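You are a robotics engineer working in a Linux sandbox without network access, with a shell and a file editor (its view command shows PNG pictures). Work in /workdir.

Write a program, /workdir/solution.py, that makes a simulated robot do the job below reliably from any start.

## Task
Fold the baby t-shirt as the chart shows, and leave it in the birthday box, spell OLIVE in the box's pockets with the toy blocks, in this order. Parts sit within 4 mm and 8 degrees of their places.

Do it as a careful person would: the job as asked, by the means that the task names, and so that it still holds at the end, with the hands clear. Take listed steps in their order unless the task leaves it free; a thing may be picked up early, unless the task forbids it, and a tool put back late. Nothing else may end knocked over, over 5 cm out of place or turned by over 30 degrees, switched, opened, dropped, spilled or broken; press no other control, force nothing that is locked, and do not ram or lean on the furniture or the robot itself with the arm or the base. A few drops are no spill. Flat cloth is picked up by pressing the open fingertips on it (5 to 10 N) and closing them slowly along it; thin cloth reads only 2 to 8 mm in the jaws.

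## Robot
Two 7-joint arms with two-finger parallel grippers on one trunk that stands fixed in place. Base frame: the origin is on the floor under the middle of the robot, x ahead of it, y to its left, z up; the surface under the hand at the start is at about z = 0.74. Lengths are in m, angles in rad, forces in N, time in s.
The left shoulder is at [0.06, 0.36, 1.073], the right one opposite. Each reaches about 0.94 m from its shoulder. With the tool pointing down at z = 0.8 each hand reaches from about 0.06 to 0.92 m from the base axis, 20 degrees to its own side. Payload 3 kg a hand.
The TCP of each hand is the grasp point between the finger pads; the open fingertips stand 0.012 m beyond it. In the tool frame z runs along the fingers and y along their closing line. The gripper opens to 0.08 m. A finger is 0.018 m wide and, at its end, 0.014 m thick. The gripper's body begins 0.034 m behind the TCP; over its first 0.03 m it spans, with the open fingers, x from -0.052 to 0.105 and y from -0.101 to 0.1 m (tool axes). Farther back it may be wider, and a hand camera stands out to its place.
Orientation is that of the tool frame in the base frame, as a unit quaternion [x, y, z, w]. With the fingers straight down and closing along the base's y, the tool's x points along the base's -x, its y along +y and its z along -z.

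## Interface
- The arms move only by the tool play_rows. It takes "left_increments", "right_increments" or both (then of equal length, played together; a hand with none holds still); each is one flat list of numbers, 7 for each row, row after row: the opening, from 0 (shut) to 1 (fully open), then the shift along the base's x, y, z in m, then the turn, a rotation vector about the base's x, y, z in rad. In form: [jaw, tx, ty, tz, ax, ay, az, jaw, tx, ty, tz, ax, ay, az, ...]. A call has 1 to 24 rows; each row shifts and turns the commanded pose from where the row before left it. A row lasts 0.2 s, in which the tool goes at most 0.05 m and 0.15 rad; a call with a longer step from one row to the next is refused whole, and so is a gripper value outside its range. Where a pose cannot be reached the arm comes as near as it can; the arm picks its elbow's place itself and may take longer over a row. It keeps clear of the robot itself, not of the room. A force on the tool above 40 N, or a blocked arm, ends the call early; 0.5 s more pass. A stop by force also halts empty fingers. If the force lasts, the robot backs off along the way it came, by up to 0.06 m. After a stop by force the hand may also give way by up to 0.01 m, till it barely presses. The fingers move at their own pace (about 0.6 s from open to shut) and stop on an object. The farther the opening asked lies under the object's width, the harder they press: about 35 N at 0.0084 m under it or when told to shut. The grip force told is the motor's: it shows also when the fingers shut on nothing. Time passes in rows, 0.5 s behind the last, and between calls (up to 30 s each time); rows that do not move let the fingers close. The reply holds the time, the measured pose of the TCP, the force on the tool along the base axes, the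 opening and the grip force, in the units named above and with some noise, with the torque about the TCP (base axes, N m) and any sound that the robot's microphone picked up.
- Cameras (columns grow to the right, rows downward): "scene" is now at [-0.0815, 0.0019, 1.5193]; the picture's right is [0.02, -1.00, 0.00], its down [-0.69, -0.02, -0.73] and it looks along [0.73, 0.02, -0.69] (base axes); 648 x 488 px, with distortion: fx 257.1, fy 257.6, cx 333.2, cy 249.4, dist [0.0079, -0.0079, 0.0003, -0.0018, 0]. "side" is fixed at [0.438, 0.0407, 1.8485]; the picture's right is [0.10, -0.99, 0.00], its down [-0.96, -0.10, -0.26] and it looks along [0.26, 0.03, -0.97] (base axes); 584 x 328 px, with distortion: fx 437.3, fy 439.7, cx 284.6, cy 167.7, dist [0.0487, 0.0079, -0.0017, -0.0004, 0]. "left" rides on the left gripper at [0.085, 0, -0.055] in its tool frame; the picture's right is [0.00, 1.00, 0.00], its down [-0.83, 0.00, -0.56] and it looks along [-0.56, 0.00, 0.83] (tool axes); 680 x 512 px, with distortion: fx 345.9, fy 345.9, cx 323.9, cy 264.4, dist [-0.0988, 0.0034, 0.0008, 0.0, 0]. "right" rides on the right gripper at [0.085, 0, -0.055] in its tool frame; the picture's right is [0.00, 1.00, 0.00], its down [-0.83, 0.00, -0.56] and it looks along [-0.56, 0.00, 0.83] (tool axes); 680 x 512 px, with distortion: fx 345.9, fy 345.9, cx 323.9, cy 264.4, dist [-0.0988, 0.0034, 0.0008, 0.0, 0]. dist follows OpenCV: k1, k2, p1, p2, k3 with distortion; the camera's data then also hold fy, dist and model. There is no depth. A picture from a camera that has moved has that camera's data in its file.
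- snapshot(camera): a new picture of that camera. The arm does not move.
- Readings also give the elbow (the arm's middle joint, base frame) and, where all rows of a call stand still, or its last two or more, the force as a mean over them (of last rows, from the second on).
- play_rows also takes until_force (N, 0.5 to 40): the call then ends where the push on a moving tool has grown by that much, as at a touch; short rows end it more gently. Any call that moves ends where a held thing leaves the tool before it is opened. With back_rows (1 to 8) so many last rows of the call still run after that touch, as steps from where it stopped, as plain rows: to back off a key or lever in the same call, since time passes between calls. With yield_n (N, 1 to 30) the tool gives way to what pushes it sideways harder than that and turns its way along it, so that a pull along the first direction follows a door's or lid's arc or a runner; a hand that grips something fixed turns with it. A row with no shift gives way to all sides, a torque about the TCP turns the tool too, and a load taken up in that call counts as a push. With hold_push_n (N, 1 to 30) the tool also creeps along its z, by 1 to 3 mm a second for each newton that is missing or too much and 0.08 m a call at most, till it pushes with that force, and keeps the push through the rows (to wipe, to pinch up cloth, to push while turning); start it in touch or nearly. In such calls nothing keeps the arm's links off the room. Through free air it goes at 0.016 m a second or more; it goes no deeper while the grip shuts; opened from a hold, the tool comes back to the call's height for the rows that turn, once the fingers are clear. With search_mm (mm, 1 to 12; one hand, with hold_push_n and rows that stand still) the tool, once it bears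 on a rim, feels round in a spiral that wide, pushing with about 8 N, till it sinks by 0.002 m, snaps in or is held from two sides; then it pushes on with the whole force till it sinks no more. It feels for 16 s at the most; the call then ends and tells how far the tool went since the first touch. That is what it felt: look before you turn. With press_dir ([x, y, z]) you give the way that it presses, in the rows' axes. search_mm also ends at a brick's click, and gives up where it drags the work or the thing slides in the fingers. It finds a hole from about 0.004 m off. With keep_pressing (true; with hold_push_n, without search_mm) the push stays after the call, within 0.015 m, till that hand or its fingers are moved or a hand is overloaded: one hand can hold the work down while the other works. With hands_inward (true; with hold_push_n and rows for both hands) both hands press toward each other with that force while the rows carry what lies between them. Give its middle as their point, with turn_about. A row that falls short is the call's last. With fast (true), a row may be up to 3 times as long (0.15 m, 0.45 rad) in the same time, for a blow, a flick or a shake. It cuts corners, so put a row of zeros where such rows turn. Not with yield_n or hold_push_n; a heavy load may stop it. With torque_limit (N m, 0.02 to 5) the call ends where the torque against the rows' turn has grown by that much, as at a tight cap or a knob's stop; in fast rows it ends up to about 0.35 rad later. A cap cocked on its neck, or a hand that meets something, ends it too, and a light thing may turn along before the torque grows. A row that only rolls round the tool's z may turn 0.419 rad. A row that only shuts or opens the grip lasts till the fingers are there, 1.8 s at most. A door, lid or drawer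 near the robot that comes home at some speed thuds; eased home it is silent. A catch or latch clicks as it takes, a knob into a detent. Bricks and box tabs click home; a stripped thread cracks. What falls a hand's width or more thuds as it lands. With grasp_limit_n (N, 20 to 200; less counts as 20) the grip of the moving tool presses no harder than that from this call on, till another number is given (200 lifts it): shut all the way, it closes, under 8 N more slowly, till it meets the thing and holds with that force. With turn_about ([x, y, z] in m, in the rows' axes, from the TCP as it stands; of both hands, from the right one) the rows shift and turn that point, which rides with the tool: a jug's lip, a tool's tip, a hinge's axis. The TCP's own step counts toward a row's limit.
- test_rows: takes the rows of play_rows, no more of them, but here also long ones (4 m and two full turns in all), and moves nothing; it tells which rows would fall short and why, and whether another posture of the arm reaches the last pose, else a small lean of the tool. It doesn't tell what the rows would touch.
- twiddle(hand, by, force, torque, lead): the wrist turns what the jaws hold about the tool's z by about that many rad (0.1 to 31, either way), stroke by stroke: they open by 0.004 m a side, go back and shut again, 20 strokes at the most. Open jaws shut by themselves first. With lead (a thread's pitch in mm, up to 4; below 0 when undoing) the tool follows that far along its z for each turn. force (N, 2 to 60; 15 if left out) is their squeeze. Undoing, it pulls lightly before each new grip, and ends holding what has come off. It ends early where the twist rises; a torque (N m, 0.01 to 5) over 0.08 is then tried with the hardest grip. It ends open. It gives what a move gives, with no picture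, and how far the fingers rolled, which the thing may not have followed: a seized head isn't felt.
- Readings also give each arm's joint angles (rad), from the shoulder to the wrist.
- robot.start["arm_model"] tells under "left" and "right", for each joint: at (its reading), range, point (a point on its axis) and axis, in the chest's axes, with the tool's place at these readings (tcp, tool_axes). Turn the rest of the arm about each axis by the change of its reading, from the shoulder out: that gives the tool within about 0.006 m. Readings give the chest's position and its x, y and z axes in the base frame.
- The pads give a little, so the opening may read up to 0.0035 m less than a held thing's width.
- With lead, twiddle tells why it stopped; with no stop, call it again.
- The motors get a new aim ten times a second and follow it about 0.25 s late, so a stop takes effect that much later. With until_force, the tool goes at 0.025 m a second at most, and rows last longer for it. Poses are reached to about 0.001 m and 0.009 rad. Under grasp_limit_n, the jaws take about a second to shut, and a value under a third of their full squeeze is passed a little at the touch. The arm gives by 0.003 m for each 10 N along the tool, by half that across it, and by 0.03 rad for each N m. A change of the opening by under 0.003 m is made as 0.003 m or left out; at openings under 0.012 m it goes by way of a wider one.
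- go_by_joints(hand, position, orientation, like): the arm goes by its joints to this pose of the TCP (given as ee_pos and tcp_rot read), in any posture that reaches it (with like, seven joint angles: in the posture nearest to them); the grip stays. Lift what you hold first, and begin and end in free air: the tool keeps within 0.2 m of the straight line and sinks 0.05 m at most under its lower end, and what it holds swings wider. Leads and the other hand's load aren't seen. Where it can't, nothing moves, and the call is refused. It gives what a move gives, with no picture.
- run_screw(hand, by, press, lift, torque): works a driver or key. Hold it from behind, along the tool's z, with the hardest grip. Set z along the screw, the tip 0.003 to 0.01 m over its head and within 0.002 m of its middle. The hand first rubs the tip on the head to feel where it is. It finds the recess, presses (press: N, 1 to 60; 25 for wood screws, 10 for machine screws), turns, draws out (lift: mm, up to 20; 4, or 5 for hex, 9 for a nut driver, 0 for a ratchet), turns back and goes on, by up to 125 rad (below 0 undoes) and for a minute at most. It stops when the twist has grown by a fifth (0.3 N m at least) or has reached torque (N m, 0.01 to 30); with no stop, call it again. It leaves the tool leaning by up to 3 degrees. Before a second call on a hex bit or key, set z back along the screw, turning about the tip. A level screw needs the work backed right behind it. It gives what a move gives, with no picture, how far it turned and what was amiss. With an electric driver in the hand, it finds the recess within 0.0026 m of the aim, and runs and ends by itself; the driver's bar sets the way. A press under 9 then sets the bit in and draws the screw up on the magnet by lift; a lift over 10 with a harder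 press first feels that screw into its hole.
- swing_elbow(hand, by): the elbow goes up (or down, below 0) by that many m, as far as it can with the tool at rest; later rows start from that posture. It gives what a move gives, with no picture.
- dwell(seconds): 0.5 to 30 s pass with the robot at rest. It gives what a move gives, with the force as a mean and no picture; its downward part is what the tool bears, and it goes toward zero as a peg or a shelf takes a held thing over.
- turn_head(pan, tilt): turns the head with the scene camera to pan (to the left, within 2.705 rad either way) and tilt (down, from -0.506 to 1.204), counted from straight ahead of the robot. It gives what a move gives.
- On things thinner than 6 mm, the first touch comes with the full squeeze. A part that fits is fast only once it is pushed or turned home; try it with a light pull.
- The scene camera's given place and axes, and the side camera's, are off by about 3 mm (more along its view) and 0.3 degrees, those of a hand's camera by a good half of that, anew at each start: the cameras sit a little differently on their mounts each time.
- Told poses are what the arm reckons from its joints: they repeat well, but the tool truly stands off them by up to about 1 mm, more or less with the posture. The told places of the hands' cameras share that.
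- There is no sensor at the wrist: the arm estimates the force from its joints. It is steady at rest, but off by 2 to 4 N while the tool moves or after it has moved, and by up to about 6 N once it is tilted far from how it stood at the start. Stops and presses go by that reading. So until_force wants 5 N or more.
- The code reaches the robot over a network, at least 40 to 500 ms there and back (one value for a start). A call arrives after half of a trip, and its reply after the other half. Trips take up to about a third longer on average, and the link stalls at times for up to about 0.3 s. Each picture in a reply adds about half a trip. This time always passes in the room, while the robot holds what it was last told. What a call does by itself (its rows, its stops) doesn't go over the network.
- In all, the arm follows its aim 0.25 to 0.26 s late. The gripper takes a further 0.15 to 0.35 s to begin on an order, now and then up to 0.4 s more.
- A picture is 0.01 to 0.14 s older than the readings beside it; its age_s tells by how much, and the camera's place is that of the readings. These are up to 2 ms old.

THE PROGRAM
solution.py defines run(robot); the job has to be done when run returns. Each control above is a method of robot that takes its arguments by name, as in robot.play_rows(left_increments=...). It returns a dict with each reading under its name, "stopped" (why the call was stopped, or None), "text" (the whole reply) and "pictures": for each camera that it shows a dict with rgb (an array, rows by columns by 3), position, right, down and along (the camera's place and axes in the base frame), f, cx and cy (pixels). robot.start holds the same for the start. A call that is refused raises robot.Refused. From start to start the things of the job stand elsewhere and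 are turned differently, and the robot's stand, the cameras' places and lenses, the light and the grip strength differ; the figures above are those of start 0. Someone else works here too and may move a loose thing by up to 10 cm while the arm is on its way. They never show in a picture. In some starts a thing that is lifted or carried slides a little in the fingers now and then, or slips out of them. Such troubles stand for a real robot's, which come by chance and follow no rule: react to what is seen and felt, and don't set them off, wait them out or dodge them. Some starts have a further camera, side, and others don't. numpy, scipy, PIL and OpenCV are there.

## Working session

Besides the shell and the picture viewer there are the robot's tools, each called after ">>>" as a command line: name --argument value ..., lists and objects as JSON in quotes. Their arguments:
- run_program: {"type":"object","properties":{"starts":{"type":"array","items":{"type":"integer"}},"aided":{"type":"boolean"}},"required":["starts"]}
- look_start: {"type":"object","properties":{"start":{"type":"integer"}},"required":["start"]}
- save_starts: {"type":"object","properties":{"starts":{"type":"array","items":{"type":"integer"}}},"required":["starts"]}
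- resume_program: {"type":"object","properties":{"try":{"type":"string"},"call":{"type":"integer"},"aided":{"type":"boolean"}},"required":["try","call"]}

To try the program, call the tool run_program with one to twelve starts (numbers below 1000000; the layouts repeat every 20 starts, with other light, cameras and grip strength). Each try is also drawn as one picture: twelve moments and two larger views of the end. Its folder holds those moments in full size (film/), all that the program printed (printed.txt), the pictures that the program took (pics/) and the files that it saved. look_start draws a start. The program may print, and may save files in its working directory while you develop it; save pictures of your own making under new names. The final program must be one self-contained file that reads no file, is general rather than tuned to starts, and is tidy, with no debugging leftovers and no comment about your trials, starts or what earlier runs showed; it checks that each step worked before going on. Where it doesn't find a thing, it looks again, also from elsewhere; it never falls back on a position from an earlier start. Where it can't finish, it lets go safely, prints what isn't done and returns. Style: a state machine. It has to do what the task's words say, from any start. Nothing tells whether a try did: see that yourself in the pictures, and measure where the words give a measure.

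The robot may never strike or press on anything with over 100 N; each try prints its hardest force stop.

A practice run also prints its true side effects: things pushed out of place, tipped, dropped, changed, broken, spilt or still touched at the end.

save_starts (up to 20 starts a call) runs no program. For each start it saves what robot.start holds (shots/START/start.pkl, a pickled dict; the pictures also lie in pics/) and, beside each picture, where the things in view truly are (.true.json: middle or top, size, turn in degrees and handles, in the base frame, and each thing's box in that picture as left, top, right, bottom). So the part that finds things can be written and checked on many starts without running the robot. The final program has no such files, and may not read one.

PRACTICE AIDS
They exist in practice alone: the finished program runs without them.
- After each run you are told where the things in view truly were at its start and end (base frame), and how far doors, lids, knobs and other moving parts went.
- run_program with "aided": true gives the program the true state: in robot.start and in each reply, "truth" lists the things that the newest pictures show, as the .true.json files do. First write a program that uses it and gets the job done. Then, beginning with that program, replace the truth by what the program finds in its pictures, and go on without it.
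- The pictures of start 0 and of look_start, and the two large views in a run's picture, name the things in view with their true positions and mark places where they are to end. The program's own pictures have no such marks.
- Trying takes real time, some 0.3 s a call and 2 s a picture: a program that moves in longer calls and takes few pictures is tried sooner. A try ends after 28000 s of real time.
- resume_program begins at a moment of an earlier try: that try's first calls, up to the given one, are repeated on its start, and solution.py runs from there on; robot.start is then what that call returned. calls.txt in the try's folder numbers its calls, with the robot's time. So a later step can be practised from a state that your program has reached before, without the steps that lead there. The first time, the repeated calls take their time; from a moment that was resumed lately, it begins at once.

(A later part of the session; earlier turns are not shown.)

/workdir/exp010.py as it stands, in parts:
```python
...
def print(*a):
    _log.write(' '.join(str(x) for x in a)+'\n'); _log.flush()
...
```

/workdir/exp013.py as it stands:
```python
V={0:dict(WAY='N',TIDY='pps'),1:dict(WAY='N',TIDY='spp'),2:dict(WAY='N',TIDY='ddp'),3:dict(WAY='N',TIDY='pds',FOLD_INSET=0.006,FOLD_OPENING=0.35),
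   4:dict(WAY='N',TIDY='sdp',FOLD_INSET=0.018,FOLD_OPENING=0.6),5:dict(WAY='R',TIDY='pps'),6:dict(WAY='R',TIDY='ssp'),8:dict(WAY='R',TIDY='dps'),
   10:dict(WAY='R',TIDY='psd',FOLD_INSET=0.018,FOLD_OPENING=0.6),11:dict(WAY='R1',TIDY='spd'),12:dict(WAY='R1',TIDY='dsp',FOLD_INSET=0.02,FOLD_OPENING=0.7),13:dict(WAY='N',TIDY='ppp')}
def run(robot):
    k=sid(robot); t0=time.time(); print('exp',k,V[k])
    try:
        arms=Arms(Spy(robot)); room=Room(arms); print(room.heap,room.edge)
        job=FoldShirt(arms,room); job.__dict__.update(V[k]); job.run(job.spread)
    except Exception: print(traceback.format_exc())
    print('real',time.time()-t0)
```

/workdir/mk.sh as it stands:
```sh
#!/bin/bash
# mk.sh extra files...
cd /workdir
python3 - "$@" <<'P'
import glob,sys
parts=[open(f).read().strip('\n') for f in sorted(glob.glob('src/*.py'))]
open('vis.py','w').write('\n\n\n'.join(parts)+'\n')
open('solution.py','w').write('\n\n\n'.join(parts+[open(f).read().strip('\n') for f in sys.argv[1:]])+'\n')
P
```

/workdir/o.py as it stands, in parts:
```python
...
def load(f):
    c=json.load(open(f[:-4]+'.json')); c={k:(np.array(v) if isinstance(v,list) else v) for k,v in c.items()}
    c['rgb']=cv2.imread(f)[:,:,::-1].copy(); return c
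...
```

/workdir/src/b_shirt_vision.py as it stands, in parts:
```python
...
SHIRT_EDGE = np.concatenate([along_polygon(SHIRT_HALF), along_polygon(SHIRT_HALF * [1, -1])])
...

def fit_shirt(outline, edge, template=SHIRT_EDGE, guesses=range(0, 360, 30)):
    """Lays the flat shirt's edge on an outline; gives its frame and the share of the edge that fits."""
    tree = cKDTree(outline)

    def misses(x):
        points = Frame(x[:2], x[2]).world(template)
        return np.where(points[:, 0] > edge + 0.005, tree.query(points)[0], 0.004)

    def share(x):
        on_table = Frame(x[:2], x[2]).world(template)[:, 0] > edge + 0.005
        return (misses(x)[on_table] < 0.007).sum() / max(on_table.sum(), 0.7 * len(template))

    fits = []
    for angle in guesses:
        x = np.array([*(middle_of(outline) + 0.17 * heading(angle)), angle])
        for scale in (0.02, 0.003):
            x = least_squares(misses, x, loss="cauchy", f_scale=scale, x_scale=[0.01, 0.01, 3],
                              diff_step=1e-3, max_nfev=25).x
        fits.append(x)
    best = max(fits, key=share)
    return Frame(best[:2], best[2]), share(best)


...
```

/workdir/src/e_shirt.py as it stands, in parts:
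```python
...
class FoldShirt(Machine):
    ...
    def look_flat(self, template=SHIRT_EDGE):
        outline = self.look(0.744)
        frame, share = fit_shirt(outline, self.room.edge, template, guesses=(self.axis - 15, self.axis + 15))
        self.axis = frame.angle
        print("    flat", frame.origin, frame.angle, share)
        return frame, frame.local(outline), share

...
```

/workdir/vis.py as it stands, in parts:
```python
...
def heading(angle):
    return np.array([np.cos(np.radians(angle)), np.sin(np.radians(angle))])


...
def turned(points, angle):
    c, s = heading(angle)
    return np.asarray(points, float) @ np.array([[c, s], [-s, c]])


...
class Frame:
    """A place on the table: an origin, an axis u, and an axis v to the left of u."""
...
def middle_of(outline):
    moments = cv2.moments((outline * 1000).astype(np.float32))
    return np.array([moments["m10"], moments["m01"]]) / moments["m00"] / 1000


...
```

```bash
cd /workdir && python3 - <<'E'
s=open('src/b_shirt_vision.py').read()
s=s.replace('def fit_shirt(outline, edge, template=SHIRT_EDGE, guesses=range(0, 360, 30)):','def fit_shirt(outline, edge, template, guesses):')
s=s.replace('''    for angle in guesses:
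        x = np.array([*(middle_of(outline) + 0.17 * heading(angle)), angle])
''','''    for guess in guesses:
        x = np.array([*guess.origin, guess.angle])
''')
open('src/b_shirt_vision.py','w').write(s)
s=open('src/e_shirt.py').read()
s=s.replace('''        frame, share = fit_shirt(outline, self.room.edge, template, guesses=(self.axis - 15, self.axis + 15))
''','''        guesses = [Frame(middle_of(outline) + turned([0.17, v], angle), angle)
                   for angle in (self.axis - 6, self.axis + 6) for v in (-0.03, 0.0, 0.03)]
        frame, share = fit_shirt(outline, self.room.edge, template, guesses)
''')
open('src/e_shirt.py','w').write(s)
E
./mk.sh wrap_shirt.py exp013.py; for k in 2 5 11 9; do python3 fake2.py "[$k]" v; grep -v "^          " log.txt | cut -c1-200 | grep -v pinch | head -60 | tail -22; done; python3 fake2.py "[5]" v; tail -32 log.txt | cut -c1-180 | head -22;  python3 fake2.py "[11]" v; tail -24 log.txt | cut -c1-180 | head -14
```

```text
    far corner [0.1291 0.1274 0.1259 0.1248]
    side [0.1866 0.1168] (0.076, 0.071)
49 s: draw_in
    flat [0.5989 0.2185] 104.1635 0.8730
    far fold [0.0758 0.0754 0.0749 0.0744 0.0739 0.0733]
    slid {'left': array([  0.7863,   0.1405,   0.763 , -88.    ,  -0.    ,   0.    ]), 'right': array([ 0.7912, -0.0494,  0.763 , 92.    , -1.8408, -0.7819])}
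57 s: draw_in
    flat [0.7275 0.2187] 92.1264 1.0000
    far fold [0.0752 0.0748 0.0743 0.0739 0.0734 0.0729]
    side [0.1862 0.117 ] [0.0782 0.0761]
67 s: turn_strip
    band [0.7339 0.0465] 92.1264 length 0.3400 widths [0.15 0.15 0.15 0.15 0.15 0.15]
    slid {'left': array([  0.5512,   0.0881,   0.764 , -15.    ,   0.    ,  -0.    ]), 'right': array([  0.7637,   0.0312,   0.764 , 165.    ,  -4.8073,  -2.672 ])}
76 s: turn_strip
    band [0.6453 0.0629] 165.0000 length 0.3400 widths [0.15 0.15 0.15 0.15 0.15 0.15]
90 s: turn_into_box
    band [0.6112 0.072 ] 165.0000 length 0.1800 widths [0.15 0.15 0.15 0.15 0.15 0.15]
    up {'left': (0.003, 30), 'right': (0.003, 30)}
    laid {'left': (array([  0.6   ,  -0.1995,   0.768 , -90.    , -15.    ,  10.    ]), 0.003, 30), 'right': (array([  0.6   ,  -0.3035,   0.768 ,  90.    , -15.    , -10.    ]), 0.003, 30)}
108 s: check
    final ((0.7870000004768372, 0.03550529107451439), (0.08399999886751175, 0.19200003147125244), 90.0) 0.0084
real 1.2228
    band [0.7339 0.0413] 92.1252 length 0.3400 widths [0.15 0.15 0.15 0.15 0.15 0.15]
    slid {'left': array([   0.7861,    0.0839,    0.764 , -158.    ,   -0.    ,   -0.    ]), 'right': array([ 0.5821,  0.0015,  0.764 , 22.    , -0.    ,  0.    ])}
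78 s: turn_strip
    band [0.6958 0.0475] 22.0000 length 0.3400 widths [0.15 0.15 0.15 0.15 0.15 0.15]
93 s: turn_into_box
    band [0.7053 0.0513] 22.0000 length 0.1800 widths [0.15 0.15 0.15 0.15 0.15 0.15]
    slid {'right': array([  0.638 ,   0.0083,   0.772 , 175.    ,   0.    ,  -0.    ])}
106 s: turn_into_box
    band [0.6401 0.0082] 175.0000 length 0.1800 widths [0.15 0.15 0.15 0.15 0.15 0.15]
    up {'left': (0.003, 30), 'right': (0.003, 30)}
    laid {'left': (array([  0.5981,  -0.2047,   0.768 , -90.    , -15.    ,  10.    ]), 0.003, 30), 'right': (array([  0.5981,  -0.3087,   0.768 ,  90.    , -15.    , -10.    ]), 0.003, 30)}
123 s: check
Traceback (most recent call last):
  File "/workdir/solution.py", line 801, in run
    job=FoldShirt(arms,room); job.__dict__.update(V[k]); job.run(job.spread)
  File "/workdir/solution.py", line 498, in run
    state = state()
  File "/workdir/solution.py", line 765, in check
    print("    final", cv2.minAreaRect(outline.astype(np.float32)), area_of(outline))
AttributeError: 'NoneType' object has no attribute 'astype'

real 1.1857
    far fold [0.0752 0.0748 0.0744 0.0739 0.0734 0.0729]
    side [0.1862 0.117 ] [0.0782 0.0761]
68 s: turn_strip
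    band [0.7339 0.0394] 92.1256 length 0.3400 widths [0.15 0.15 0.15 0.15 0.15 0.15]
    slid {'left': array([   0.7861,    0.082 ,    0.764 , -158.    ,   -0.    ,   -0.    ]), 'right': array([ 0.5821, -0.0004,  0.764 , 22.    , -0.    ,  0.    ])}
77 s: turn_strip
    band [0.6958 0.0455] 22.0000 length 0.3400 widths [0.15 0.15 0.15 0.15 0.15 0.15]
92 s: turn_into_box
    band [0.7053 0.0493] 22.0000 length 0.1800 widths [0.15 0.15 0.15 0.15 0.15 0.15]
    up {'right': (0.003, 30)}
    laid {'right': (array([  0.6229,  -0.3006,   0.768 ,  90.    , -15.    ,  -0.    ]), 0.003, 30)}
112 s: check
Traceback (most recent call last):
  File "/workdir/solution.py", line 801, in run
    job=FoldShirt(arms,room); job.__dict__.update(V[k]); job.run(job.spread)
  File "/workdir/solution.py", line 498, in run
    state = state()
  File "/workdir/solution.py", line 765, in check
    print("    final", cv2.minAreaRect(outline.astype(np.float32)), area_of(outline))
AttributeError: 'NoneType' object has no attribute 'astype'

real 1.0833
    band [0.7053 0.0513] 22.0000 length 0.1800 widths [0.15 0.15 0.15 0.15 0.15 0.15]
          98.5 [  0.53    0.388   0.95  -90.     -0.     -0.   ] [ 0.705  0.051  0.772 22.    -0.     0.   ] 
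          99.4 [  0.53    0.388   0.95  -90.     -0.     -0.   ] [ 0.705  0.051  0.772 22.    -0.     0.   ] {'hold_push_n': 6}
          104.7 [  0.53    0.388   0.95  -90.     -0.     -0.   ] [  0.638   0.008   0.772 175.      0.     -0.   ] {'hold_push_n': 6}
    slid {'right': array([  0.638 ,   0.0083,   0.772 , 175.    ,   0.    ,  -0.    ])}
          105.6 [  0.53    0.388   0.95  -90.     -0.     -0.   ] [  0.638   0.008   0.83  175.      0.     -0.   ] 
106 s: turn_into_box
          108.3 [ 0.62   0.008  1.108 -0.    12.    -0.   ] [ 0.53  -0.292  0.95  90.    -0.    -0.   ] 
    band [0.6401 0.0082] 175.0000 length 0.1800 widths [0.15 0.15 0.15 0.15 0.15 0.15]
          111.8 [  0.72    0.053   0.76  -95.      0.872   9.962] [ 0.711 -0.05   0.76  85.    -0.872 -9.962] 
          112.7 [  0.72    0.053   0.76  -95.      0.872   9.962] [ 0.711 -0.05   0.76  85.    -0.872 -9.962] {'hold_push_n': 4}
    pinch {'left': (array([  0.7202,   0.0533,   0.76  , -95.    ,   0.8716,   9.9619]), 0.003, 30), 'right': (array([ 0.7112, -0.0503,  0.76  , 85.    , -0.8716, -9.9619]), 0.003,
          115.0 [  0.603   0.064   0.975 -95.      0.872   9.962] [ 0.594 -0.04   0.975 85.    -0.872 -9.962] 
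    up {'left': (0.003, 30), 'right': (0.003, 30)}
          117.9 [  0.748  -0.205   0.96  -90.    -29.638  13.806] [  0.748  -0.309   0.96   90.    -25.    -10.   ] 
          121.0 [  0.598  -0.205   0.768 -90.    -15.     10.   ] [  0.598  -0.309   0.768  90.    -15.    -10.   ] 
    laid {'left': (array([  0.5981,  -0.2047,   0.768 , -90.    , -15.    ,  10.    ]), 0.003, 30), 'right': (array([  0.5981,  -0.3087,   0.768 ,  90.    , -15.    , -10.    ]), 0
          122.7 [  0.598  -0.205   0.852 -90.    -15.     10.   ] [  0.598  -0.309   0.852  90.    -15.    -10.   ] 
123 s: check
          125.8 [  0.53    0.388   0.95  -90.      0.     -0.   ] [ 0.678 -0.196  1.019 90.    -0.    20.   ] 
Traceback (most recent call last):
  File "/workdir/solution.py", line 801, in run
    band [0.7053 0.0493] 22.0000 length 0.1800 widths [0.15 0.15 0.15 0.15 0.15 0.15]
112 s: check
          113.1 [  0.53    0.386   0.95  -90.      0.     -0.   ] [ 0.703 -0.24   1.019 90.    -0.    20.   ] 
Traceback (most recent call last):
  File "/workdir/solution.py", line 801, in runTraceback (most recent call last):
  File "/workdir/fake2.py", line 50, in <module>
    for k in eval(sys.argv[1]): S.run(Fake(k))
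                                ~~~~~^^^^^^^^^
  File "/workdir/solution.py", line 798, in run
    k=sid(robot); t0=time.time(); print('exp',k,V[k])
                                                ~^^^
KeyError: 9
```

```bash
cd /workdir && sed -n '/^def run/,$p' exp010.py | head -60; cat t8.py | head -40; cat > t9.py <<'E'
import pickle,numpy as np,cv2,o,vis
ims=[]
for k in (0,1,5,6,9,10,12,13):
    S=pickle.load(open(f'runs/010_start{k}/shots.pkl','rb'))
    if k==0: print(type(S),[ (x[0] if isinstance(x,(tuple,list)) else x) for x in S][:10])
E
python3 t9.py
```

```text
def run(robot):
    r=R(robot); k=sid(robot); t0=time.time(); n=[0]; T=[]
    def snap(c,tag):
        p=r.snap(c); T.append(dict(tag=tag,cam=c,truth=r.truth,pic=p,pos={h:r.pos(h) for h in SH},rot={h:r.rot(h).as_quat() for h in SH})); pickle.dump(T,open('shots.pkl','wb'))
    def block(name): return [t for t in r.truth if name in t['name']][0]
    dy=-0.2 if k==9 else 0
    if k in (0,1):
        Y={'left':-0.205,'right':-0.309}; Q={'left':tool(-90,-8),'right':tool(90,-8)}; x0=0.755 if k==0 else 0.77; L=0.165
        r.move({'left':[([0.65,0.1,1.0],Q['left'],0)],'right':[([0.65,-0.15,1.0],Q['right'],0)]}); r.info('a')
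        r.move({'left':[([0.65,0.02,0.98],Q['left'])],'right':[([0.65,-0.084,0.98],Q['right'])]}); r.info('b')
        for w in [(0.66,-0.1,0.98),(0.70,0,0.97),(x0,0,0.94),(x0-0.04,0,0.89),(x0-0.1,0,0.83),(x0-0.16,0,0.775)]:
            r.move({h:[([w[0],Y[h]-w[1],w[2]],Q[h])] for h in SH}); r.info('c'); print(r.last['left_force'],r.last['right_force'],r.last['left_joint angles'])
            r.snap('scene')
        r.move({h:[([0.62,Y[h],0.9],Q[h])] for h in SH})
        r.move({'left':[([0.6,0.1,1.0],Q['left'],1)],'right':[([0.6,-0.3,1.0],Q['right'],1)]})
    r.move({'left':[(*campose([0.64,0.37+dy,1.10],0,12),1)],'right':[(*campose([0.66,-0.3+dy,1.08],0,16),1)]}); r.info('look')
    snap('left','blocks'); B={c:block(c) for c in ('red','orange','green','blue','purple') if any(c in t['name'] for t in r.truth)}; snap('right','box')
    r.move({'left':[(*campose([0.78,0.37+dy,1.02],-180,-24),1)],'right':[(*campose([0.82,-0.3+dy,0.94],180,-24),1)]}); r.info('look')
    snap('left','blocks2'); snap('right','box2')
    r.move({'left':[(*campose([0.72,0.45+dy,0.98],-90,0),1)],'right':[([0.81,-0.3+dy,0.85],tool(90),1)]}); r.info('look')
    snap('left','blocks3'); snap('right','box3')
    r.go('right',([0.55,-0.3,0.95],tool(90)))
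    c=min(B,key=lambda c:B[c]['centre'][0]); b=B[c]; p=np.array(b['centre']); yaw=b['yaw']+90; yaw=(yaw+45)%90-45-90*(k%2); q=tool(yaw); print(c,b)
    r.go('left',([*p[:2],0.85],q,0.65)); snap('left','hover')
    r.go('left',([*p[:2],0.78],q),([*p[:2],0.764],q)); r.play({'left':[[0]*7]}); r.info('grasp',['left'])
    r.go('left',([*p[:2],0.85],q)); snap('left','held'); r.info('held',['left'])
    g=np.array([0.60,-0.06 if k!=9 else 0.03]); q=tool(yaw-(b['yaw']+90))
    r.go('left',([*g,0.85],q),([*g,0.78],q),([*g,0.7645],q)); r.info('put',['left']); r.play({'left':[[0.6]+[0]*6]}); r.go('left',([*g,0.85],q),([0.6,0.3,0.95],q))
    q=tool(90); r.go('right',([*g,0.85],q,0.65)); snap('right','hover'); b=block(c); print(b); p=np.array(b['centre']); q=tool(b['yaw']+180)
    r.go('right',([*p[:2],0.78],q),([*p[:2],0.770],q)); r.play({'right':[[0]*7]}); r.info('grasp',['right'])
    q=tool(90); g=np.array([0.845,-0.3+dy])
    r.go('right',([*p[:2],0.85],q),([0.8,g[1],0.85],q),([*g,0.82],q)); snap('right','held'); r.info('over',['right']); print(block(c))
    r.go('right',([*g,0.80],q)); r.go('right',([*g,0.76],q),until_force=6); r.info('down',['right']); snap('right','down'); print(block(c))
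    r.play({'right':[[0.48]+[0]*6]}); r.info('open',['right']); r.go('right',([0.84,g[1],0.82],q),([0.81,g[1],0.85],q,1)); snap('right','after'); print(block(c))
    print('real',time.time()-t0,r.last['time_s'])
import o,cv2,numpy as np,pickle,time
from vis import *
np.set_printoptions(precision=4,suppress=True)
ims=[]
for k in range(20):
    s=pickle.load(open(f'shots/{k}/start.pkl','rb')); c=s['pictures']['scene']
    P=pink_places(c,(0.73,-0.1),(0.25,0.65),0.003)
    v=TopView(c,0.755,(0.73,-0.1),(0.25,0.65),0.003)
    teal=(v.g-v.r>0.07)&(np.abs(v.b-v.g)<0.065); O=v.outlines(opened(teal,3),0.004)
    print(k,len(P),(P.min(0)+P.max(0))/2 if len(P) else None,np.ptp(P,axis=0) if len(P) else 0,[ (middle_of(x),round(area_of(x),3)) for x in O])
    im=v.image.astype(np.uint8)[:,:,::-1].copy()
    for p in P: q=((p-v.corner)/0.003+.5).astype(int); im[q[0],q[1]]=(255,0,255)
    ims.append(o.lab(im[::-1,::-1].copy(),str(k)))
o.mont(ims,4)
for k in (0,1,5,6,9,10,12,13):
    T=pickle.load(open(f'runs/010_start{k}/shots.pkl','rb'))
    for t in T:
        if t['tag'] in('box','box3'):
            c=t['pic']; d=mount_error(c); c=dict(c,position=np.array(c['position'])+Rotation.from_quat(t['rot']['right']).apply(d))
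            t0=time.time()
            if t['tag']=='box':
                B=find_box(c,(0.725,-0.3 if k!=9 else -0.5)); print(k,d*1000,B and (B.origin,round(B.angle,2),fit_pockets(c,B,range(5),0.004,0.001)[1]),round(time.time()-t0,2))
            elif k in(6,9,12):
                F,s=fit_pockets(c,B,range(4),0.006,0.0004); print('   close',d*1000,F.origin,round(F.angle,2),s,round(time.time()-t0,2))
<class 'list'> [{'tag': 'blocks', 'cam': 'left', 'truth': [{'name': 'birthday box', 'top': [0.69, -0.3, 0.744], 'size': [0.252, 0.232], 'yaw': -90.0}, {'name': 'baby t-shirt', 'centre': [0.769, 0.098, 0.761], 'corners': [[0.731, -0.011, 0.754], [0.893, 0.062, 0.744], [0.768, 0.18, 0.767], [0.69, 0.168, 0.75]], 'top_z': 0.802, 'own_corners': [[0.739, 0.003, 0.742], [0.78, 0.033, 0.762], [0.884, 0.055, 0.743], [0.702, 0.172, 0.741]], 'lies_open': 0.27, 'neck': [0.86, 0.1, 0.748]}, {'name': 'red toy block', 'centre': [0.803, 0.412, 0.756], 'size': [0.032, 0.032, 0.032], 'yaw': -82.0, 'tilt': 0, 'foot_top_z': [0.74, 0.772]}, {'name': 'orange toy block', 'centre': [0.664, 0.36, 0.756], 'size': [0.032, 0.032, 0.032], 'yaw': -122.0, 'tilt': 0, 'foot_top_z': [0.74, 0.772]}, {'name': 'green toy block', 'centre': [0.767, 0.355, 0.756], 'size': [0.032, 0.032, 0.032], 'yaw': -94.0, 'tilt': 0, 'foot_top_z': [0.74, 0.772]}, {'name': 'blue toy block', 'centre': [0.732, 0.478, 0.756], 'size': [0.032, 0.032, 0.032], 'yaw': -71.0, 'tilt': 0, 'foot_top_z': [0.74, 0.772]}, {'name': 'purple toy block', 'centre': [0.638, 0.447, 0.756], 'size': [0.032, 0.032, 0.032], 'yaw': -115.0, 'tilt': 0, 'foot_top_z': [0.74, 0.772]}, {'name': 'birthday box', 'centre': [0.725, -0.3, 0.757], 'size': [0.26, 0.31, 0.035], 'yaw': -90.0, 'tilt': 0, 'foot_top_z': [0.74, 0.775]}], 'pic': {'position': array([0.6393, 0.3709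, 1.0997]), 'right': array([0.0029, 1.    , 0.0017]), 'down': array([ 0.9266, -0.0033,  0.376 ]), 'along': array([ 3.760e-01,  6.000e-04, -9.266e-01]), 'f': 345.9, 'cx': 323.9, 'cy': 264.4, 'fy': 345.9, 'dist': array([-0.0988,  0.0034,  0.0008,  0.    ,  0.    ]), 'model': 'radial', 'age_s': 0.023, 'rgb': array([[[128, 135, 140],
        [129, 134, 141],
        [129, 134, 141],
        ...,
        [149, 145, 140],
        [150, 146, 142],
        [149, 146, 141]],

       [[129, 134, 141],
        [130, 135, 142],
        [129, 134, 141],
        ...,
        [148, 145, 140],
        [150, 146, 142],
        [150, 147, 142]],

       [[129, 135, 142],
        [130, 135, 142],
        [128, 133, 141],
        ...,
        [150, 146, 142],
        [149, 146, 142],
        [149, 146, 142]],

       ...,

       [[133, 129, 125],
        [134, 129, 126],
        [135, 130, 126],
        ...,
        [118, 117, 119],
        [119, 118, 120],
        [121, 119, 121]],

       [[133, 129, 125],
        [133, 128, 125],
        [133, 127, 125],
        ...,
        [118, 117, 119],
        [118, 117, 120],
        [119, 118, 121]],

       [[132, 129, 124],
        [131, 127, 123],
        [132, 127, 124],
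        ...,
        [120, 118, 121],
        [118, 116, 120],
        [118, 117, 120]]], shape=(512, 680, 3), dtype=uint8)}, 'pos': {'left': array([0.7114, 0.3707, 1.0281]), 'right': array([ 0.7268, -0.2991,  1.0044])}, 'rot': {'left': array([ 0.00100047,  0.99446602,  0.00100047, -0.10504923]), 'right': array([ 0.        ,  0.99028623, -0.00100029, -0.13904019])}}, {'tag': 'box', 'cam': 'right', 'truth': [{'name': 'birthday box', 'top': [0.69, -0.3, 0.744], 'size': [0.252, 0.232], 'yaw': -90.0}, {'name': 'baby t-shirt', 'centre': [0.769, 0.098, 0.761], 'corners': [[0.731, -0.011, 0.754], [0.893, 0.062, 0.744], [0.768, 0.18, 0.767], [0.69, 0.168, 0.75]], 'top_z': 0.802, 'own_corners': [[0.739, 0.003, 0.742], [0.78, 0.033, 0.762], [0.884, 0.055, 0.743], [0.702, 0.172, 0.741]], 'lies_open': 0.27, 'neck': [0.86, 0.1, 0.748]}, {'name': 'red toy block', 'centre': [0.803, 0.412, 0.756], 'size': [0.032, 0.032, 0.032], 'yaw': -82.0, 'tilt': 0, 'foot_top_z': [0.74, 0.772]}, {'name': 'orange toy block', 'centre': [0.664, 0.36, 0.756], 'size': [0.032, 0.032, 0.032], 'yaw': -122.0, 'tilt': 0, 'foot_top_z': [0.74, 0.772]}, {'name': 'green toy block', 'centre': [0.767, 0.355, 0.756], 'size': [0.032, 0.032, 0.032], 'yaw': -94.0, 'tilt': 0, 'foot_top_z': [0.74, 0.772]}, {'name': 'blue toy block', 'centre': [0.732, 0.478, 0.756], 'size': [0.032, 0.032, 0.032], 'yaw': -71.0, 'tilt': 0, 'foot_top_z': [0.74, 0.772]}, {'name': 'purple toy block', 'centre': [0.638, 0.447, 0.756], 'size': [0.032, 0.032, 0.032], 'yaw': -115.0, 'tilt': 0, 'foot_top_z': [0.74, 0.772]}, {'name': 'birthday box', 'centre': [0.725, -0.3, 0.757], 'size': [0.26, 0.31, 0.035], 'yaw': -90.0, 'tilt': 0, 'foot_top_z': [0.74, 0.775]}], 'pic': {'position': array([ 0.6599, -0.2994,  1.0796]), 'right': array([-4.0e-04,  1.0e+00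, -1.4e-03]), 'down': array([9.497e-01, 8.000e-04, 3.131e-01]), 'along': array([ 0.3131, -0.0011, -0.9497]), 'f': 345.9, 'cx': 323.9, 'cy': 264.4, 'fy': 345.9, 'dist': array([-0.0988,  0.0034,  0.0008,  0.    ,  0.    ]), 'model': 'radial', 'age_s': 0.017, 'rgb': array([[[ 66,  69,  83],
        [ 68,  71,  84],
        [ 71,  73,  83],
        ...,
        [ 67,  68,  81],
        [ 69,  73,  84],
        [ 68,  73,  84]],

       [[ 66,  71,  81],
        [ 69,  72,  83],
        [ 70,  74,  83],
        ...,
        [ 67,  71,  83],
        [ 68,  73,  84],
        [ 65,  72,  81]],

       [[ 64,  68,  78],
        [ 68,  71,  82],
        [ 71,  73,  84],
        ...,
        [ 70,  73,  84],
        [ 70,  74,  85],
        [ 67,  72,  83]],

       ...,

       [[109, 105, 109],
        [114, 109, 111],
        [112, 107, 109],
        ...,
        [124, 119, 123],
        [121, 116, 119],
        [121, 116, 119]],

       [[115, 110, 115],
        [114, 108, 112],
        [111, 107, 109],
        ...,
        [123, 120, 123],
        [125, 122, 123],
        [126, 122, 121]],

       [[111, 110, 112],
        [111, 109, 110],
        [109, 110, 108],
        ...,
        [121, 119, 121],
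        [126, 125, 126],
        [130, 128, 127]]], shape=(512, 680, 3), dtype=uint8)}, 'pos': {'left': array([0.7114, 0.3707, 1.0281]), 'right': array([ 0.7268, -0.2991,  1.0044])}, 'rot': {'left': array([ 0.00100047,  0.99446602,  0.00100047, -0.10504923]), 'right': array([ 0.        ,  0.99028623, -0.00100029, -0.13904019])}}, {'tag': 'blocks2', 'cam': 'left', 'truth': [{'name': 'birthday box', 'top': [0.69, -0.3, 0.744], 'size': [0.252, 0.232], 'yaw': -90.0}, {'name': 'baby t-shirt', 'centre': [0.769, 0.098, 0.761], 'corners': [[0.731, -0.011, 0.754], [0.893, 0.062, 0.744], [0.768, 0.18, 0.767], [0.69, 0.168, 0.75]], 'top_z': 0.802, 'own_corners': [[0.739, 0.003, 0.742], [0.78, 0.033, 0.762], [0.884, 0.055, 0.743], [0.702, 0.172, 0.741]], 'lies_open': 0.27, 'neck': [0.86, 0.1, 0.748]}, {'name': 'red toy block', 'centre': [0.803, 0.412, 0.756], 'size': [0.032, 0.032, 0.032], 'yaw': -82.0, 'tilt': 0, 'foot_top_z': [0.74, 0.772]}, {'name': 'orange toy block', 'centre': [0.664, 0.36, 0.756], 'size': [0.032, 0.032, 0.032], 'yaw': -122.0, 'tilt': 0, 'foot_top_z': [0.74, 0.772]}, {'name': 'green toy block', 'centre': [0.767, 0.355, 0.756], 'size': [0.032, 0.032, 0.032], 'yaw': -94.0, 'tilt': 0, 'foot_top_z': [0.74, 0.772]}, {'name': 'blue toy block', 'centre': [0.732, 0.478, 0.756], 'size': [0.032, 0.032, 0.032], 'yaw': -71.0, 'tilt': 0, 'foot_top_z': [0.74, 0.772]}, {'name': 'purple toy block', 'centre': [0.638, 0.447, 0.756], 'size': [0.032, 0.032, 0.032], 'yaw': -115.0, 'tilt': 0, 'foot_top_z': [0.74, 0.772]}, {'name': 'birthday box', 'centre': [0.725, -0.3, 0.757], 'size': [0.26, 0.31, 0.035], 'yaw': -90.0, 'tilt': 0, 'foot_top_z': [0.74, 0.775]}, {'name': 'tissue pack', 'centre': [1.12, -0.41, 0.795], 'size': [0.22, 0.15, 0.022], 'yaw': -87.0, 'tilt': 0, 'foot_top_z':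 [0.784, 0.806]}, {'name': 'tissue pack', 'centre': [1.12, -0.41, 0.773], 'size': [0.22, 0.15, 0.022], 'yaw': -93.0, 'tilt': 0, 'foot_top_z': [0.762, 0.784]}], 'pic': {'position': array([0.7725, 0.4198, 1.0287]), 'right': array([ 0.5113, -0.8422, -0.1705]), 'down': array([-0.416 , -0.4161,  0.8085]), 'along': array([-0.7521, -0.3426, -0.5631]), 'f': 345.9, 'cx': 323.9, 'cy': 264.4, 'fy': 345.9, 'dist': array([-0.0988,  0.0034,  0.0008,  0.    ,  0.    ]), 'model': 'radial', 'age_s': 0.036, 'rgb': array([[[ 84,  91, 102],
        [ 83,  91, 103],
        [ 82,  91, 103],
        ...,
        [230, 206, 175],
        [227, 203, 172],
        [224, 199, 169]],

       [[ 86,  93, 105],
        [ 85,  92, 105],
        [ 83,  91, 103],
        ...,
        [234, 209, 178],
        [230, 205, 174],
        [227, 201, 172]],

       [[ 86,  95, 106],
        [ 86,  93, 105],
        [ 85,  93, 104],
        ...,
        [236, 210, 180],
        [233, 207, 177],
        [231, 205, 175]],

       ...,

       [[125, 113, 103],
        [126, 114, 103],
        [127, 115, 105],
        ...,
        [133, 122, 111],
        [134, 123, 113],
        [134, 122, 113]],

       [[125, 113, 104],
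        [125, 113, 104],
        [125, 114, 103],
        ...,
        [133, 123, 112],
        [134, 123, 113],
        [134, 123, 113]],

       [[122, 112, 103],
        [123, 112, 103],
        [123, 113, 103],
        ...,
        [133, 122, 112],
        [132, 120, 112],
        [132, 121, 112]]], shape=(512, 680, 3), dtype=uint8)}, 'pos': {'left': array([0.6861, 0.3711, 1.008 ]), 'right': array([ 0.7211, -0.2987,  0.9415])}, 'rot': {'left': array([ 0.93928418,  0.27908444, -0.19705962, -0.03200968]), 'right': array([ 0.92919748,  0.30906568, -0.19804209, -0.04300914])}}, {'tag': 'box2', 'cam': 'right', 'truth': [{'name': 'birthday box', 'top': [0.69, -0.3, 0.744], 'size': [0.252, 0.232], 'yaw': -90.0}, {'name': 'baby t-shirt', 'centre': [0.769, 0.098, 0.761], 'corners': [[0.731, -0.011, 0.754], [0.893, 0.062, 0.744], [0.768, 0.18, 0.767], [0.69, 0.168, 0.75]], 'top_z': 0.802, 'own_corners': [[0.739, 0.003, 0.742], [0.78, 0.033, 0.762], [0.884, 0.055, 0.743], [0.702, 0.172, 0.741]], 'lies_open': 0.27, 'neck': [0.86, 0.1, 0.748]}, {'name': 'red toy block', 'centre': [0.803, 0.412, 0.756], 'size': [0.032, 0.032, 0.032], 'yaw': -82.0, 'tilt': 0, 'foot_top_z': [0.74, 0.772]}, {'name': 'orange toy block', 'centre': [0.664, 0.36, 0.756], 'size': [0.032, 0.032, 0.032], 'yaw': -122.0, 'tilt': 0, 'foot_top_z': [0.74, 0.772]}, {'name': 'green toy block', 'centre': [0.767, 0.355, 0.756], 'size': [0.032, 0.032, 0.032], 'yaw': -94.0, 'tilt': 0, 'foot_top_z': [0.74, 0.772]}, {'name': 'blue toy block', 'centre': [0.732, 0.478, 0.756], 'size': [0.032, 0.032, 0.032], 'yaw': -71.0, 'tilt': 0, 'foot_top_z': [0.74, 0.772]}, {'name': 'purple toy block', 'centre': [0.638, 0.447, 0.756], 'size': [0.032, 0.032, 0.032], 'yaw': -115.0, 'tilt': 0, 'foot_top_z': [0.74, 0.772]}, {'name': 'birthday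 box', 'centre': [0.725, -0.3, 0.757], 'size': [0.26, 0.31, 0.035], 'yaw': -90.0, 'tilt': 0, 'foot_top_z': [0.74, 0.775]}, {'name': 'tissue pack', 'centre': [1.12, -0.41, 0.795], 'size': [0.22, 0.15, 0.022], 'yaw': -87.0, 'tilt': 0, 'foot_top_z': [0.784, 0.806]}, {'name': 'tissue pack', 'centre': [1.12, -0.41, 0.773], 'size': [0.22, 0.15, 0.022], 'yaw': -93.0, 'tilt': 0, 'foot_top_z': [0.762, 0.784]}], 'pic': {'position': array([ 0.8051, -0.2465,  0.9619]), 'right': array([ 0.5566, -0.8058, -0.2023]), 'down': array([-0.3819, -0.4643,  0.7991]), 'along': array([-0.7378, -0.3675, -0.5661]), 'f': 345.9, 'cx': 323.9, 'cy': 264.4, 'fy': 345.9, 'dist': array([-0.0988,  0.0034,  0.0008,  0.    ,  0.    ]), 'model': 'radial', 'age_s': 0.029, 'rgb': array([[[145, 126, 102],
< truncated lines 205-309 >
...],
        [134, 114,  94],
        ...,
        [135, 123, 115],
        [171, 156, 145],
        [195, 177, 164]],

       [[136, 116,  97],
        [137, 119,  98],
        [136, 117,  96],
        ...,
        [115, 100,  96],
        [150, 132, 125],
        [179, 161, 151]],

       ...,

       [[128, 116, 107],
        [132, 121, 111],
        [132, 120, 112],
        ...,
        [143, 126, 117],
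        [140, 126, 119],
        [138, 125, 118]],

       [[128, 118, 110],
        [130, 121, 112],
        [132, 121, 113],
        ...,
        [139, 126, 116],
        [139, 127, 117],
        [142, 129, 120]],

       [[132, 123, 115],
        [129, 120, 111],
        [130, 120, 111],
        ...,
        [141, 129, 120],
        [142, 130, 120],
        [143, 130, 121]]], shape=(512, 680, 3), dtype=uint8)}, 'pos': {'left': array([0.688 , 0.3719, 1.0027]), 'right': array([ 0.7212, -0.2983,  0.9415])}, 'rot': {'left': array([ 0.93132975,  0.31111015, -0.18706623, -0.02901027]), 'right': array([ 0.92919748,  0.30906568, -0.19804209, -0.04300914])}}, {'tag': 'hover', 'cam': 'left', 'truth': [{'name': 'birthday box', 'top': [0.69, -0.3, 0.744], 'size': [0.252, 0.232], 'yaw': -90.0}, {'name': 'baby t-shirt', 'centre': [0.769, 0.098, 0.761], 'corners': [[0.731, -0.011, 0.754], [0.893, 0.062, 0.744], [0.768, 0.18, 0.767], [0.69, 0.168, 0.75]], 'top_z': 0.802, 'own_corners': [[0.739, 0.003, 0.742], [0.78, 0.033, 0.762], [0.884, 0.055, 0.743], [0.702, 0.172, 0.741]], 'lies_open': 0.27, 'neck': [0.86, 0.1, 0.748]}, {'name': 'red toy block', 'centre': [0.803, 0.412, 0.756], 'size': [0.032, 0.032, 0.032], 'yaw': -82.0, 'tilt': 0, 'foot_top_z': [0.74, 0.772]}, {'name': 'orange toy block', 'centre': [0.664, 0.36, 0.756], 'size': [0.032, 0.032, 0.032], 'yaw': -122.0, 'tilt': 0, 'foot_top_z': [0.74, 0.772]}, {'name': 'green toy block', 'centre': [0.767, 0.355, 0.756], 'size': [0.032, 0.032, 0.032], 'yaw': -94.0, 'tilt': 0, 'foot_top_z': [0.74, 0.772]}, {'name': 'blue toy block', 'centre': [0.732, 0.478, 0.756], 'size': [0.032, 0.032, 0.032], 'yaw': -71.0, 'tilt': 0, 'foot_top_z': [0.74, 0.772]}, {'name': 'purple toy block', 'centre': [0.638, 0.447, 0.756], 'size': [0.032, 0.032, 0.032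], 'yaw': -115.0, 'tilt': 0, 'foot_top_z': [0.74, 0.772]}, {'name': 'birthday box', 'centre': [0.725, -0.3, 0.757], 'size': [0.26, 0.31, 0.035], 'yaw': -90.0, 'tilt': 0, 'foot_top_z': [0.74, 0.775]}, {'name': 'tissue pack', 'centre': [1.12, -0.41, 0.795], 'size': [0.22, 0.15, 0.022], 'yaw': -87.0, 'tilt': 0, 'foot_top_z': [0.784, 0.806]}, {'name': 'tissue pack', 'centre': [1.12, -0.41, 0.773], 'size': [0.22, 0.15, 0.022], 'yaw': -93.0, 'tilt': 0, 'foot_top_z': [0.762, 0.784]}], 'pic': {'position': array([0.5601, 0.4844, 0.9047]), 'right': array([ 0.4233,  0.906 , -0.0026]), 'down': array([ 0.7493, -0.3485,  0.5631]), 'along': array([ 0.5094, -0.2403, -0.8263]), 'f': 345.9, 'cx': 323.9, 'cy': 264.4, 'fy': 345.9, 'dist': array([-0.0988,  0.0034,  0.0008,  0.    ,  0.    ]), 'model': 'radial', 'age_s': 0.043, 'rgb': array([[[102, 105, 112],
        [101, 105, 112],
        [101, 105, 113],
        ...,
        [112, 101,  91],
        [114, 103,  92],
        [114, 102,  92]],

       [[102, 105, 112],
        [102, 105, 113],
        [102, 105, 113],
        ...,
        [111, 100,  91],
        [112, 101,  91],
        [112, 101,  91]],

       [[102, 106, 112],
        [101, 105, 112],
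        [101, 105, 111],
        ...,
        [110,  99,  90],
        [110,  99,  90],
        [110, 100,  90]],

       ...,

       [[115, 107, 106],
        [115, 107, 106],
        [116, 107, 104],
        ...,
        [ 92,  92,  94],
        [ 91,  91,  92],
        [ 91,  90,  92]],

       [[110, 104, 103],
        [112, 105, 104],
        [112, 105, 103],
        ...,
        [ 93,  92,  95],
        [ 92,  91,  94],
        [ 92,  91,  93]],

       [[109, 103, 103],
        [110, 103, 102],
        [109, 103, 102],
        ...,
        [ 93,  91,  95],
        [ 93,  92,  94],
        [ 91,  91,  94]]], shape=(512, 680, 3), dtype=uint8)}, 'pos': {'left': array([0.6375, 0.4483, 0.8502]), 'right': array([ 0.7199, -0.2984,  0.9412])}, 'rot': {'left': array([ 0.21491845,  0.97662944, -0.00199924,  0.00099962]), 'right': array([ 0.93023073,  0.30607592, -0.19804912, -0.04201042])}}, {'tag': 'held', 'cam': 'left', 'truth': [{'name': 'birthday box', 'top': [0.69, -0.3, 0.744], 'size': [0.252, 0.232], 'yaw': -90.0}, {'name': 'baby t-shirt', 'centre': [0.769, 0.098, 0.761], 'corners': [[0.731, -0.011, 0.754], [0.893, 0.062, 0.744], [0.768, 0.18, 0.767], [0.69, 0.168, 0.75]], 'top_z': 0.802, 'own_corners': [[0.739, 0.003, 0.742], [0.78, 0.033, 0.762], [0.884, 0.055, 0.743], [0.702, 0.172, 0.741]], 'lies_open': 0.27, 'neck': [0.86, 0.1, 0.748]}, {'name': 'red toy block', 'centre': [0.803, 0.412, 0.756], 'size': [0.032, 0.032, 0.032], 'yaw': -82.0, 'tilt': 0, 'foot_top_z': [0.74, 0.772]}, {'name': 'orange toy block', 'centre': [0.664, 0.36, 0.756], 'size': [0.032, 0.032, 0.032], 'yaw': -122.0, 'tilt': 0, 'foot_top_z': [0.74, 0.772]}, {'name': 'green toy block', 'centre': [0.767, 0.355, 0.756], 'size': [0.032, 0.032, 0.032], 'yaw': -94.0, 'tilt': 0, 'foot_top_z': [0.74, 0.772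]}, {'name': 'blue toy block', 'centre': [0.732, 0.478, 0.756], 'size': [0.032, 0.032, 0.032], 'yaw': -71.0, 'tilt': 0, 'foot_top_z': [0.74, 0.772]}, {'name': 'purple toy block', 'centre': [0.638, 0.447, 0.843], 'size': [0.032, 0.032, 0.032], 'yaw': -115.0, 'tilt': 0, 'foot_top_z': [0.827, 0.859]}, {'name': 'birthday box', 'centre': [0.725, -0.3, 0.757], 'size': [0.26, 0.31, 0.035], 'yaw': -90.0, 'tilt': 0, 'foot_top_z': [0.74, 0.775]}, {'name': 'tissue pack', 'centre': [1.12, -0.41, 0.795], 'size': [0.22, 0.15, 0.022], 'yaw': -87.0, 'tilt': 0, 'foot_top_z': [0.784, 0.806]}, {'name': 'tissue pack', 'centre': [1.12, -0.41, 0.773], 'size': [0.22, 0.15, 0.022], 'yaw': -93.0, 'tilt': 0, 'foot_top_z': [0.762, 0.784]}], 'pic': {'position': array([0.561 , 0.4827, 0.9058]), 'right': array([0.4232, 0.9061, 0.0026]), 'down': array([ 0.7517, -0.3526,  0.5572]), 'along': array([ 0.5058, -0.2339, -0.8304]), 'f': 345.9, 'cx': 323.9, 'cy': 264.4, 'fy': 345.9, 'dist': array([-0.0988,  0.0034,  0.0008,  0.    ,  0.    ]), 'model': 'radial', 'age_s': 0.031, 'rgb': array([[[ 97,  99, 106],
        [ 95,  98, 105],
        [ 97, 100, 106],
        ...,
        [112, 100,  89],
        [113, 102,  90],
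        [111, 101,  89]],

       [[ 97, 100, 107],
        [ 97, 100, 106],
        [ 96,  99, 106],
        ...,
        [110,  99,  88],
        [112, 101,  90],
        [112, 101,  88]],

       [[ 97, 100, 107],
        [ 97, 100, 107],
        [ 95,  99, 105],
        ...,
        [109,  98,  87],
        [110,  99,  89],
        [110, 100,  87]],

       ...,

       [[108, 100,  98],
        [108, 100,  98],
        [109, 102,  99],
        ...,
        [ 86,  85,  87],
        [ 85,  85,  87],
        [ 85,  85,  86]],

       [[102,  96,  95],
        [104,  98,  96],
        [106, 100,  98],
        ...,
        [ 85,  84,  86],
        [ 85,  84,  87],
        [ 85,  85,  87]],

       [[ 99,  95,  95],
        [100,  96,  95],
        [104,  98,  97],
        ...,
        [ 85,  84,  87],
        [ 85,  84,  87],
        [ 84,  84,  88]]], shape=(512, 680, 3), dtype=uint8)}, 'pos': {'left': array([0.6383, 0.4471, 0.8502]), 'right': array([ 0.7198, -0.2983,  0.9413])}, 'rot': {'left': array([ 0.21608245,  0.97637256,  0.00100038, -0.00200076]), 'right': array([ 0.93023073,  0.30607592, -0.19804912, -0.04201042])}}, {'tag': 'hover', 'cam': 'right', 'truth': [{'name': 'birthday box', 'top': [0.69, -0.3, 0.744], 'size': [0.252, 0.232], 'yaw': -90.0}, {'name': 'baby t-shirt', 'centre': [0.769, 0.098, 0.761], 'corners': [[0.731, -0.011, 0.754], [0.893, 0.062, 0.744], [0.768, 0.18, 0.767], [0.69, 0.168, 0.75]], 'top_z': 0.802, 'own_corners': [[0.739, 0.003, 0.742], [0.78, 0.033, 0.762], [0.884, 0.055, 0.743], [0.702, 0.172, 0.741]], 'lies_open': 0.27, 'neck': [0.86, 0.1, 0.748]}, {'name': 'red toy block', 'centre': [0.803, 0.412, 0.756], 'size': [0.032, 0.032, 0.032], 'yaw': -82.0, 'tilt': 0, 'foot_top_z': [0.74, 0.772]}, {'name': 'orange toy block', 'centre': [0.664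, 0.36, 0.756], 'size': [0.032, 0.032, 0.032], 'yaw': -122.0, 'tilt': 0, 'foot_top_z': [0.74, 0.772]}, {'name': 'green toy block', 'centre': [0.767, 0.355, 0.756], 'size': [0.032, 0.032, 0.032], 'yaw': -94.0, 'tilt': 0, 'foot_top_z': [0.74, 0.772]}, {'name': 'blue toy block', 'centre': [0.732, 0.478, 0.756], 'size': [0.032, 0.032, 0.032], 'yaw': -71.0, 'tilt': 0, 'foot_top_z': [0.74, 0.772]}, {'name': 'purple toy block', 'centre': [0.6, -0.061, 0.756], 'size': [0.032, 0.032, 0.032], 'yaw': -90.0, 'tilt': 0, 'foot_top_z': [0.74, 0.772]}, {'name': 'birthday box', 'centre': [0.725, -0.3, 0.757], 'size': [0.26, 0.31, 0.035], 'yaw': -90.0, 'tilt': 0, 'foot_top_z': [0.74, 0.775]}, {'name': 'tissue pack', 'centre': [1.12, -0.41, 0.795], 'size': [0.22, 0.15, 0.022], 'yaw': -87.0, 'tilt': 0, 'foot_top_z': [0.784, 0.806]}, {'name': 'tissue pack', 'centre': [1.12, -0.41, 0.773], 'size': [0.22, 0.15, 0.022], 'yaw': -93.0, 'tilt': 0, 'foot_top_z': [0.762, 0.784]}], 'pic': {'position': array([ 0.8042, -0.2458,  0.9618]), 'right': array([ 0.5516, -0.8097, -0.2007]), 'down': array([-0.3868, -0.4614,  0.7985]), 'along': array([-0.739 , -0.3628, -0.5676]), 'f': 345.9, 'cx': 323.9, 'cy': 264.4, 'fy': 345.9, 'dist': array([-0.0988,  0.0034,  0.0008,  0.    ,  0.    ]), 'model': 'radial', 'age_s': 0.014, 'rgb': array([[[ 70,  48,  75],
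        [ 67,  47,  73],
        [ 65,  47,  76],
        ...,
        [ 82,  68,  69],
        [ 95,  81,  80],
        [106,  97,  93]],

       [[ 62,  44,  70],
        [ 64,  45,  72],
        [ 60,  42,  70],
        ...,
        [ 75,  64,  69],
        [ 88,  74,  76],
        [ 97,  84,  84]],

       [[ 58,  40,  67],
        [ 62,  42,  72],
        [ 61,  41,  71],
        ...,
        [ 71,  59,  63],
        [ 79,  64,  69],
        [ 84,  70,  72]],

       ...,

       [[136, 126, 118],
        [135, 122, 112],
        [136, 122, 112],
        ...,
        [144, 130, 121],
        [144, 131, 120],
        [140, 128, 118]],

       [[131, 122, 114],
        [137, 124, 115],
        [137, 121, 113],
        ...,
        [145, 132, 123],
        [148, 134, 123],
        [146, 134, 122]],

       [[134, 123, 114],
        [139, 126, 116],
        [139, 124, 116],
        ...,
        [146, 134, 123],
        [147, 133, 124],
        [149, 137, 126]]], shape=(512, 680, 3), dtype=uint8)}, 'pos': {'left': array([0.5997, 0.2997, 0.9499]), 'right': array([ 0.7199, -0.2977,  0.9411])}, 'rot': {'left': array([ 0.00199999,  0.9999955 ,  0.001     , -0.00199999]), 'right': array([ 0.93023073,  0.30607592, -0.19804912, -0.04201042])}}, {'tag': 'held', 'cam': 'right', 'truth': [{'name': 'birthday box', 'top': [0.69, -0.3, 0.744], 'size': [0.252, 0.232], 'yaw': -90.0}, {'name': 'baby t-shirt', 'centre': [0.769, 0.098, 0.761], 'corners': [[0.731, -0.011, 0.754], [0.893, 0.062, 0.744], [0.768, 0.18, 0.767], [0.69, 0.168, 0.75]], 'top_z': 0.802, 'own_corners': [[0.739, 0.003, 0.742], [0.78, 0.033, 0.762], [0.884, 0.055, 0.743], [0.702, 0.172, 0.741]], 'lies_open': 0.27, 'neck': [0.86, 0.1, 0.748]}, {'name': 'red toy block', 'centre': [0.803, 0.412, 0.756], 'size': [0.032, 0.032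, 0.032], 'yaw': -82.0, 'tilt': 0, 'foot_top_z': [0.74, 0.772]}, {'name': 'orange toy block', 'centre': [0.664, 0.36, 0.756], 'size': [0.032, 0.032, 0.032], 'yaw': -122.0, 'tilt': 0, 'foot_top_z': [0.74, 0.772]}, {'name': 'green toy block', 'centre': [0.767, 0.355, 0.756], 'size': [0.032, 0.032, 0.032], 'yaw': -94.0, 'tilt': 0, 'foot_top_z': [0.74, 0.772]}, {'name': 'blue toy block', 'centre': [0.732, 0.478, 0.756], 'size': [0.032, 0.032, 0.032], 'yaw': -71.0, 'tilt': 0, 'foot_top_z': [0.74, 0.772]}, {'name': 'purple toy block', 'centre': [0.6, -0.061, 0.756], 'size': [0.032, 0.032, 0.032], 'yaw': -90.0, 'tilt': 0, 'foot_top_z': [0.74, 0.772]}, {'name': 'birthday box', 'centre': [0.725, -0.3, 0.757], 'size': [0.26, 0.31, 0.035], 'yaw': -90.0, 'tilt': 0, 'foot_top_z': [0.74, 0.775]}, {'name': 'tissue pack', 'centre': [1.12, -0.41, 0.795], 'size': [0.22, 0.15, 0.022], 'yaw': -87.0, 'tilt': 0, 'foot_top_z': [0.784, 0.806]}, {'name': 'tissue pack', 'centre': [1.12, -0.41, 0.773], 'size': [0.22, 0.15, 0.022], 'yaw': -93.0, 'tilt': 0, 'foot_top_z': [0.762, 0.784]}], 'pic': {'position': array([ 0.8041, -0.246 ,  0.961 ]), 'right': array([ 0.5516, -0.8096, -0.2006]), 'down': array([-0.387 , -0.4615,  0.7983]), 'along': array([-0.7389, -0.3628, -0.5678]), 'f': 345.9, 'cx': 323.9, 'cy': 264.4, 'fy': 345.9, 'dist': array([-0.0988,  0.0034,  0.0008,  0.    ,  0.    ]), 'model': 'radial', 'age_s': 0.029, 'rgb': array([[[ 72,  50,  78],
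        [ 72,  48,  78],
        [ 64,  43,  75],
        ...,
        [ 85,  69,  73],
        [ 94,  79,  81],
        [100,  86,  84]],

       [[ 72,  52,  79],
        [ 68,  47,  77],
        [ 65,  45,  77],
        ...,
        [ 83,  66,  71],
        [ 89,  72,  77],
        [ 93,  76,  79]],

       [[ 68,  49,  76],
        [ 68,  47,  77],
        [ 68,  46,  77],
        ...,
        [ 82,  67,  73],
        [ 86,  71,  77],
        [ 87,  70,  75]],

       ...,

       [[147, 134, 124],
        [144, 133, 124],
        [147, 133, 125],
        ...,
        [159, 144, 134],
        [160, 145, 136],
        [162, 146, 137]],

       [[150, 135, 125],
        [146, 135, 125],
        [150, 137, 128],
        ...,
        [160, 146, 138],
        [161, 147, 138],
        [157, 144, 134]],

       [[151, 137, 128],
        [148, 135, 126],
        [151, 137, 129],
        ...,
        [160, 143, 135],
        [165, 148, 140],
        [160, 144, 136]]], shape=(512, 680, 3), dtype=uint8)}, 'pos': {'left': array([0.5997, 0.2997, 0.9499]), 'right': array([ 0.7199, -0.2977,  0.9401])}, 'rot': {'left': array([ 0.00199999,  0.9999955 ,  0.001     , -0.00199999]), 'right': array([ 0.93023073,  0.30607592, -0.19804912, -0.04201042])}}]
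```

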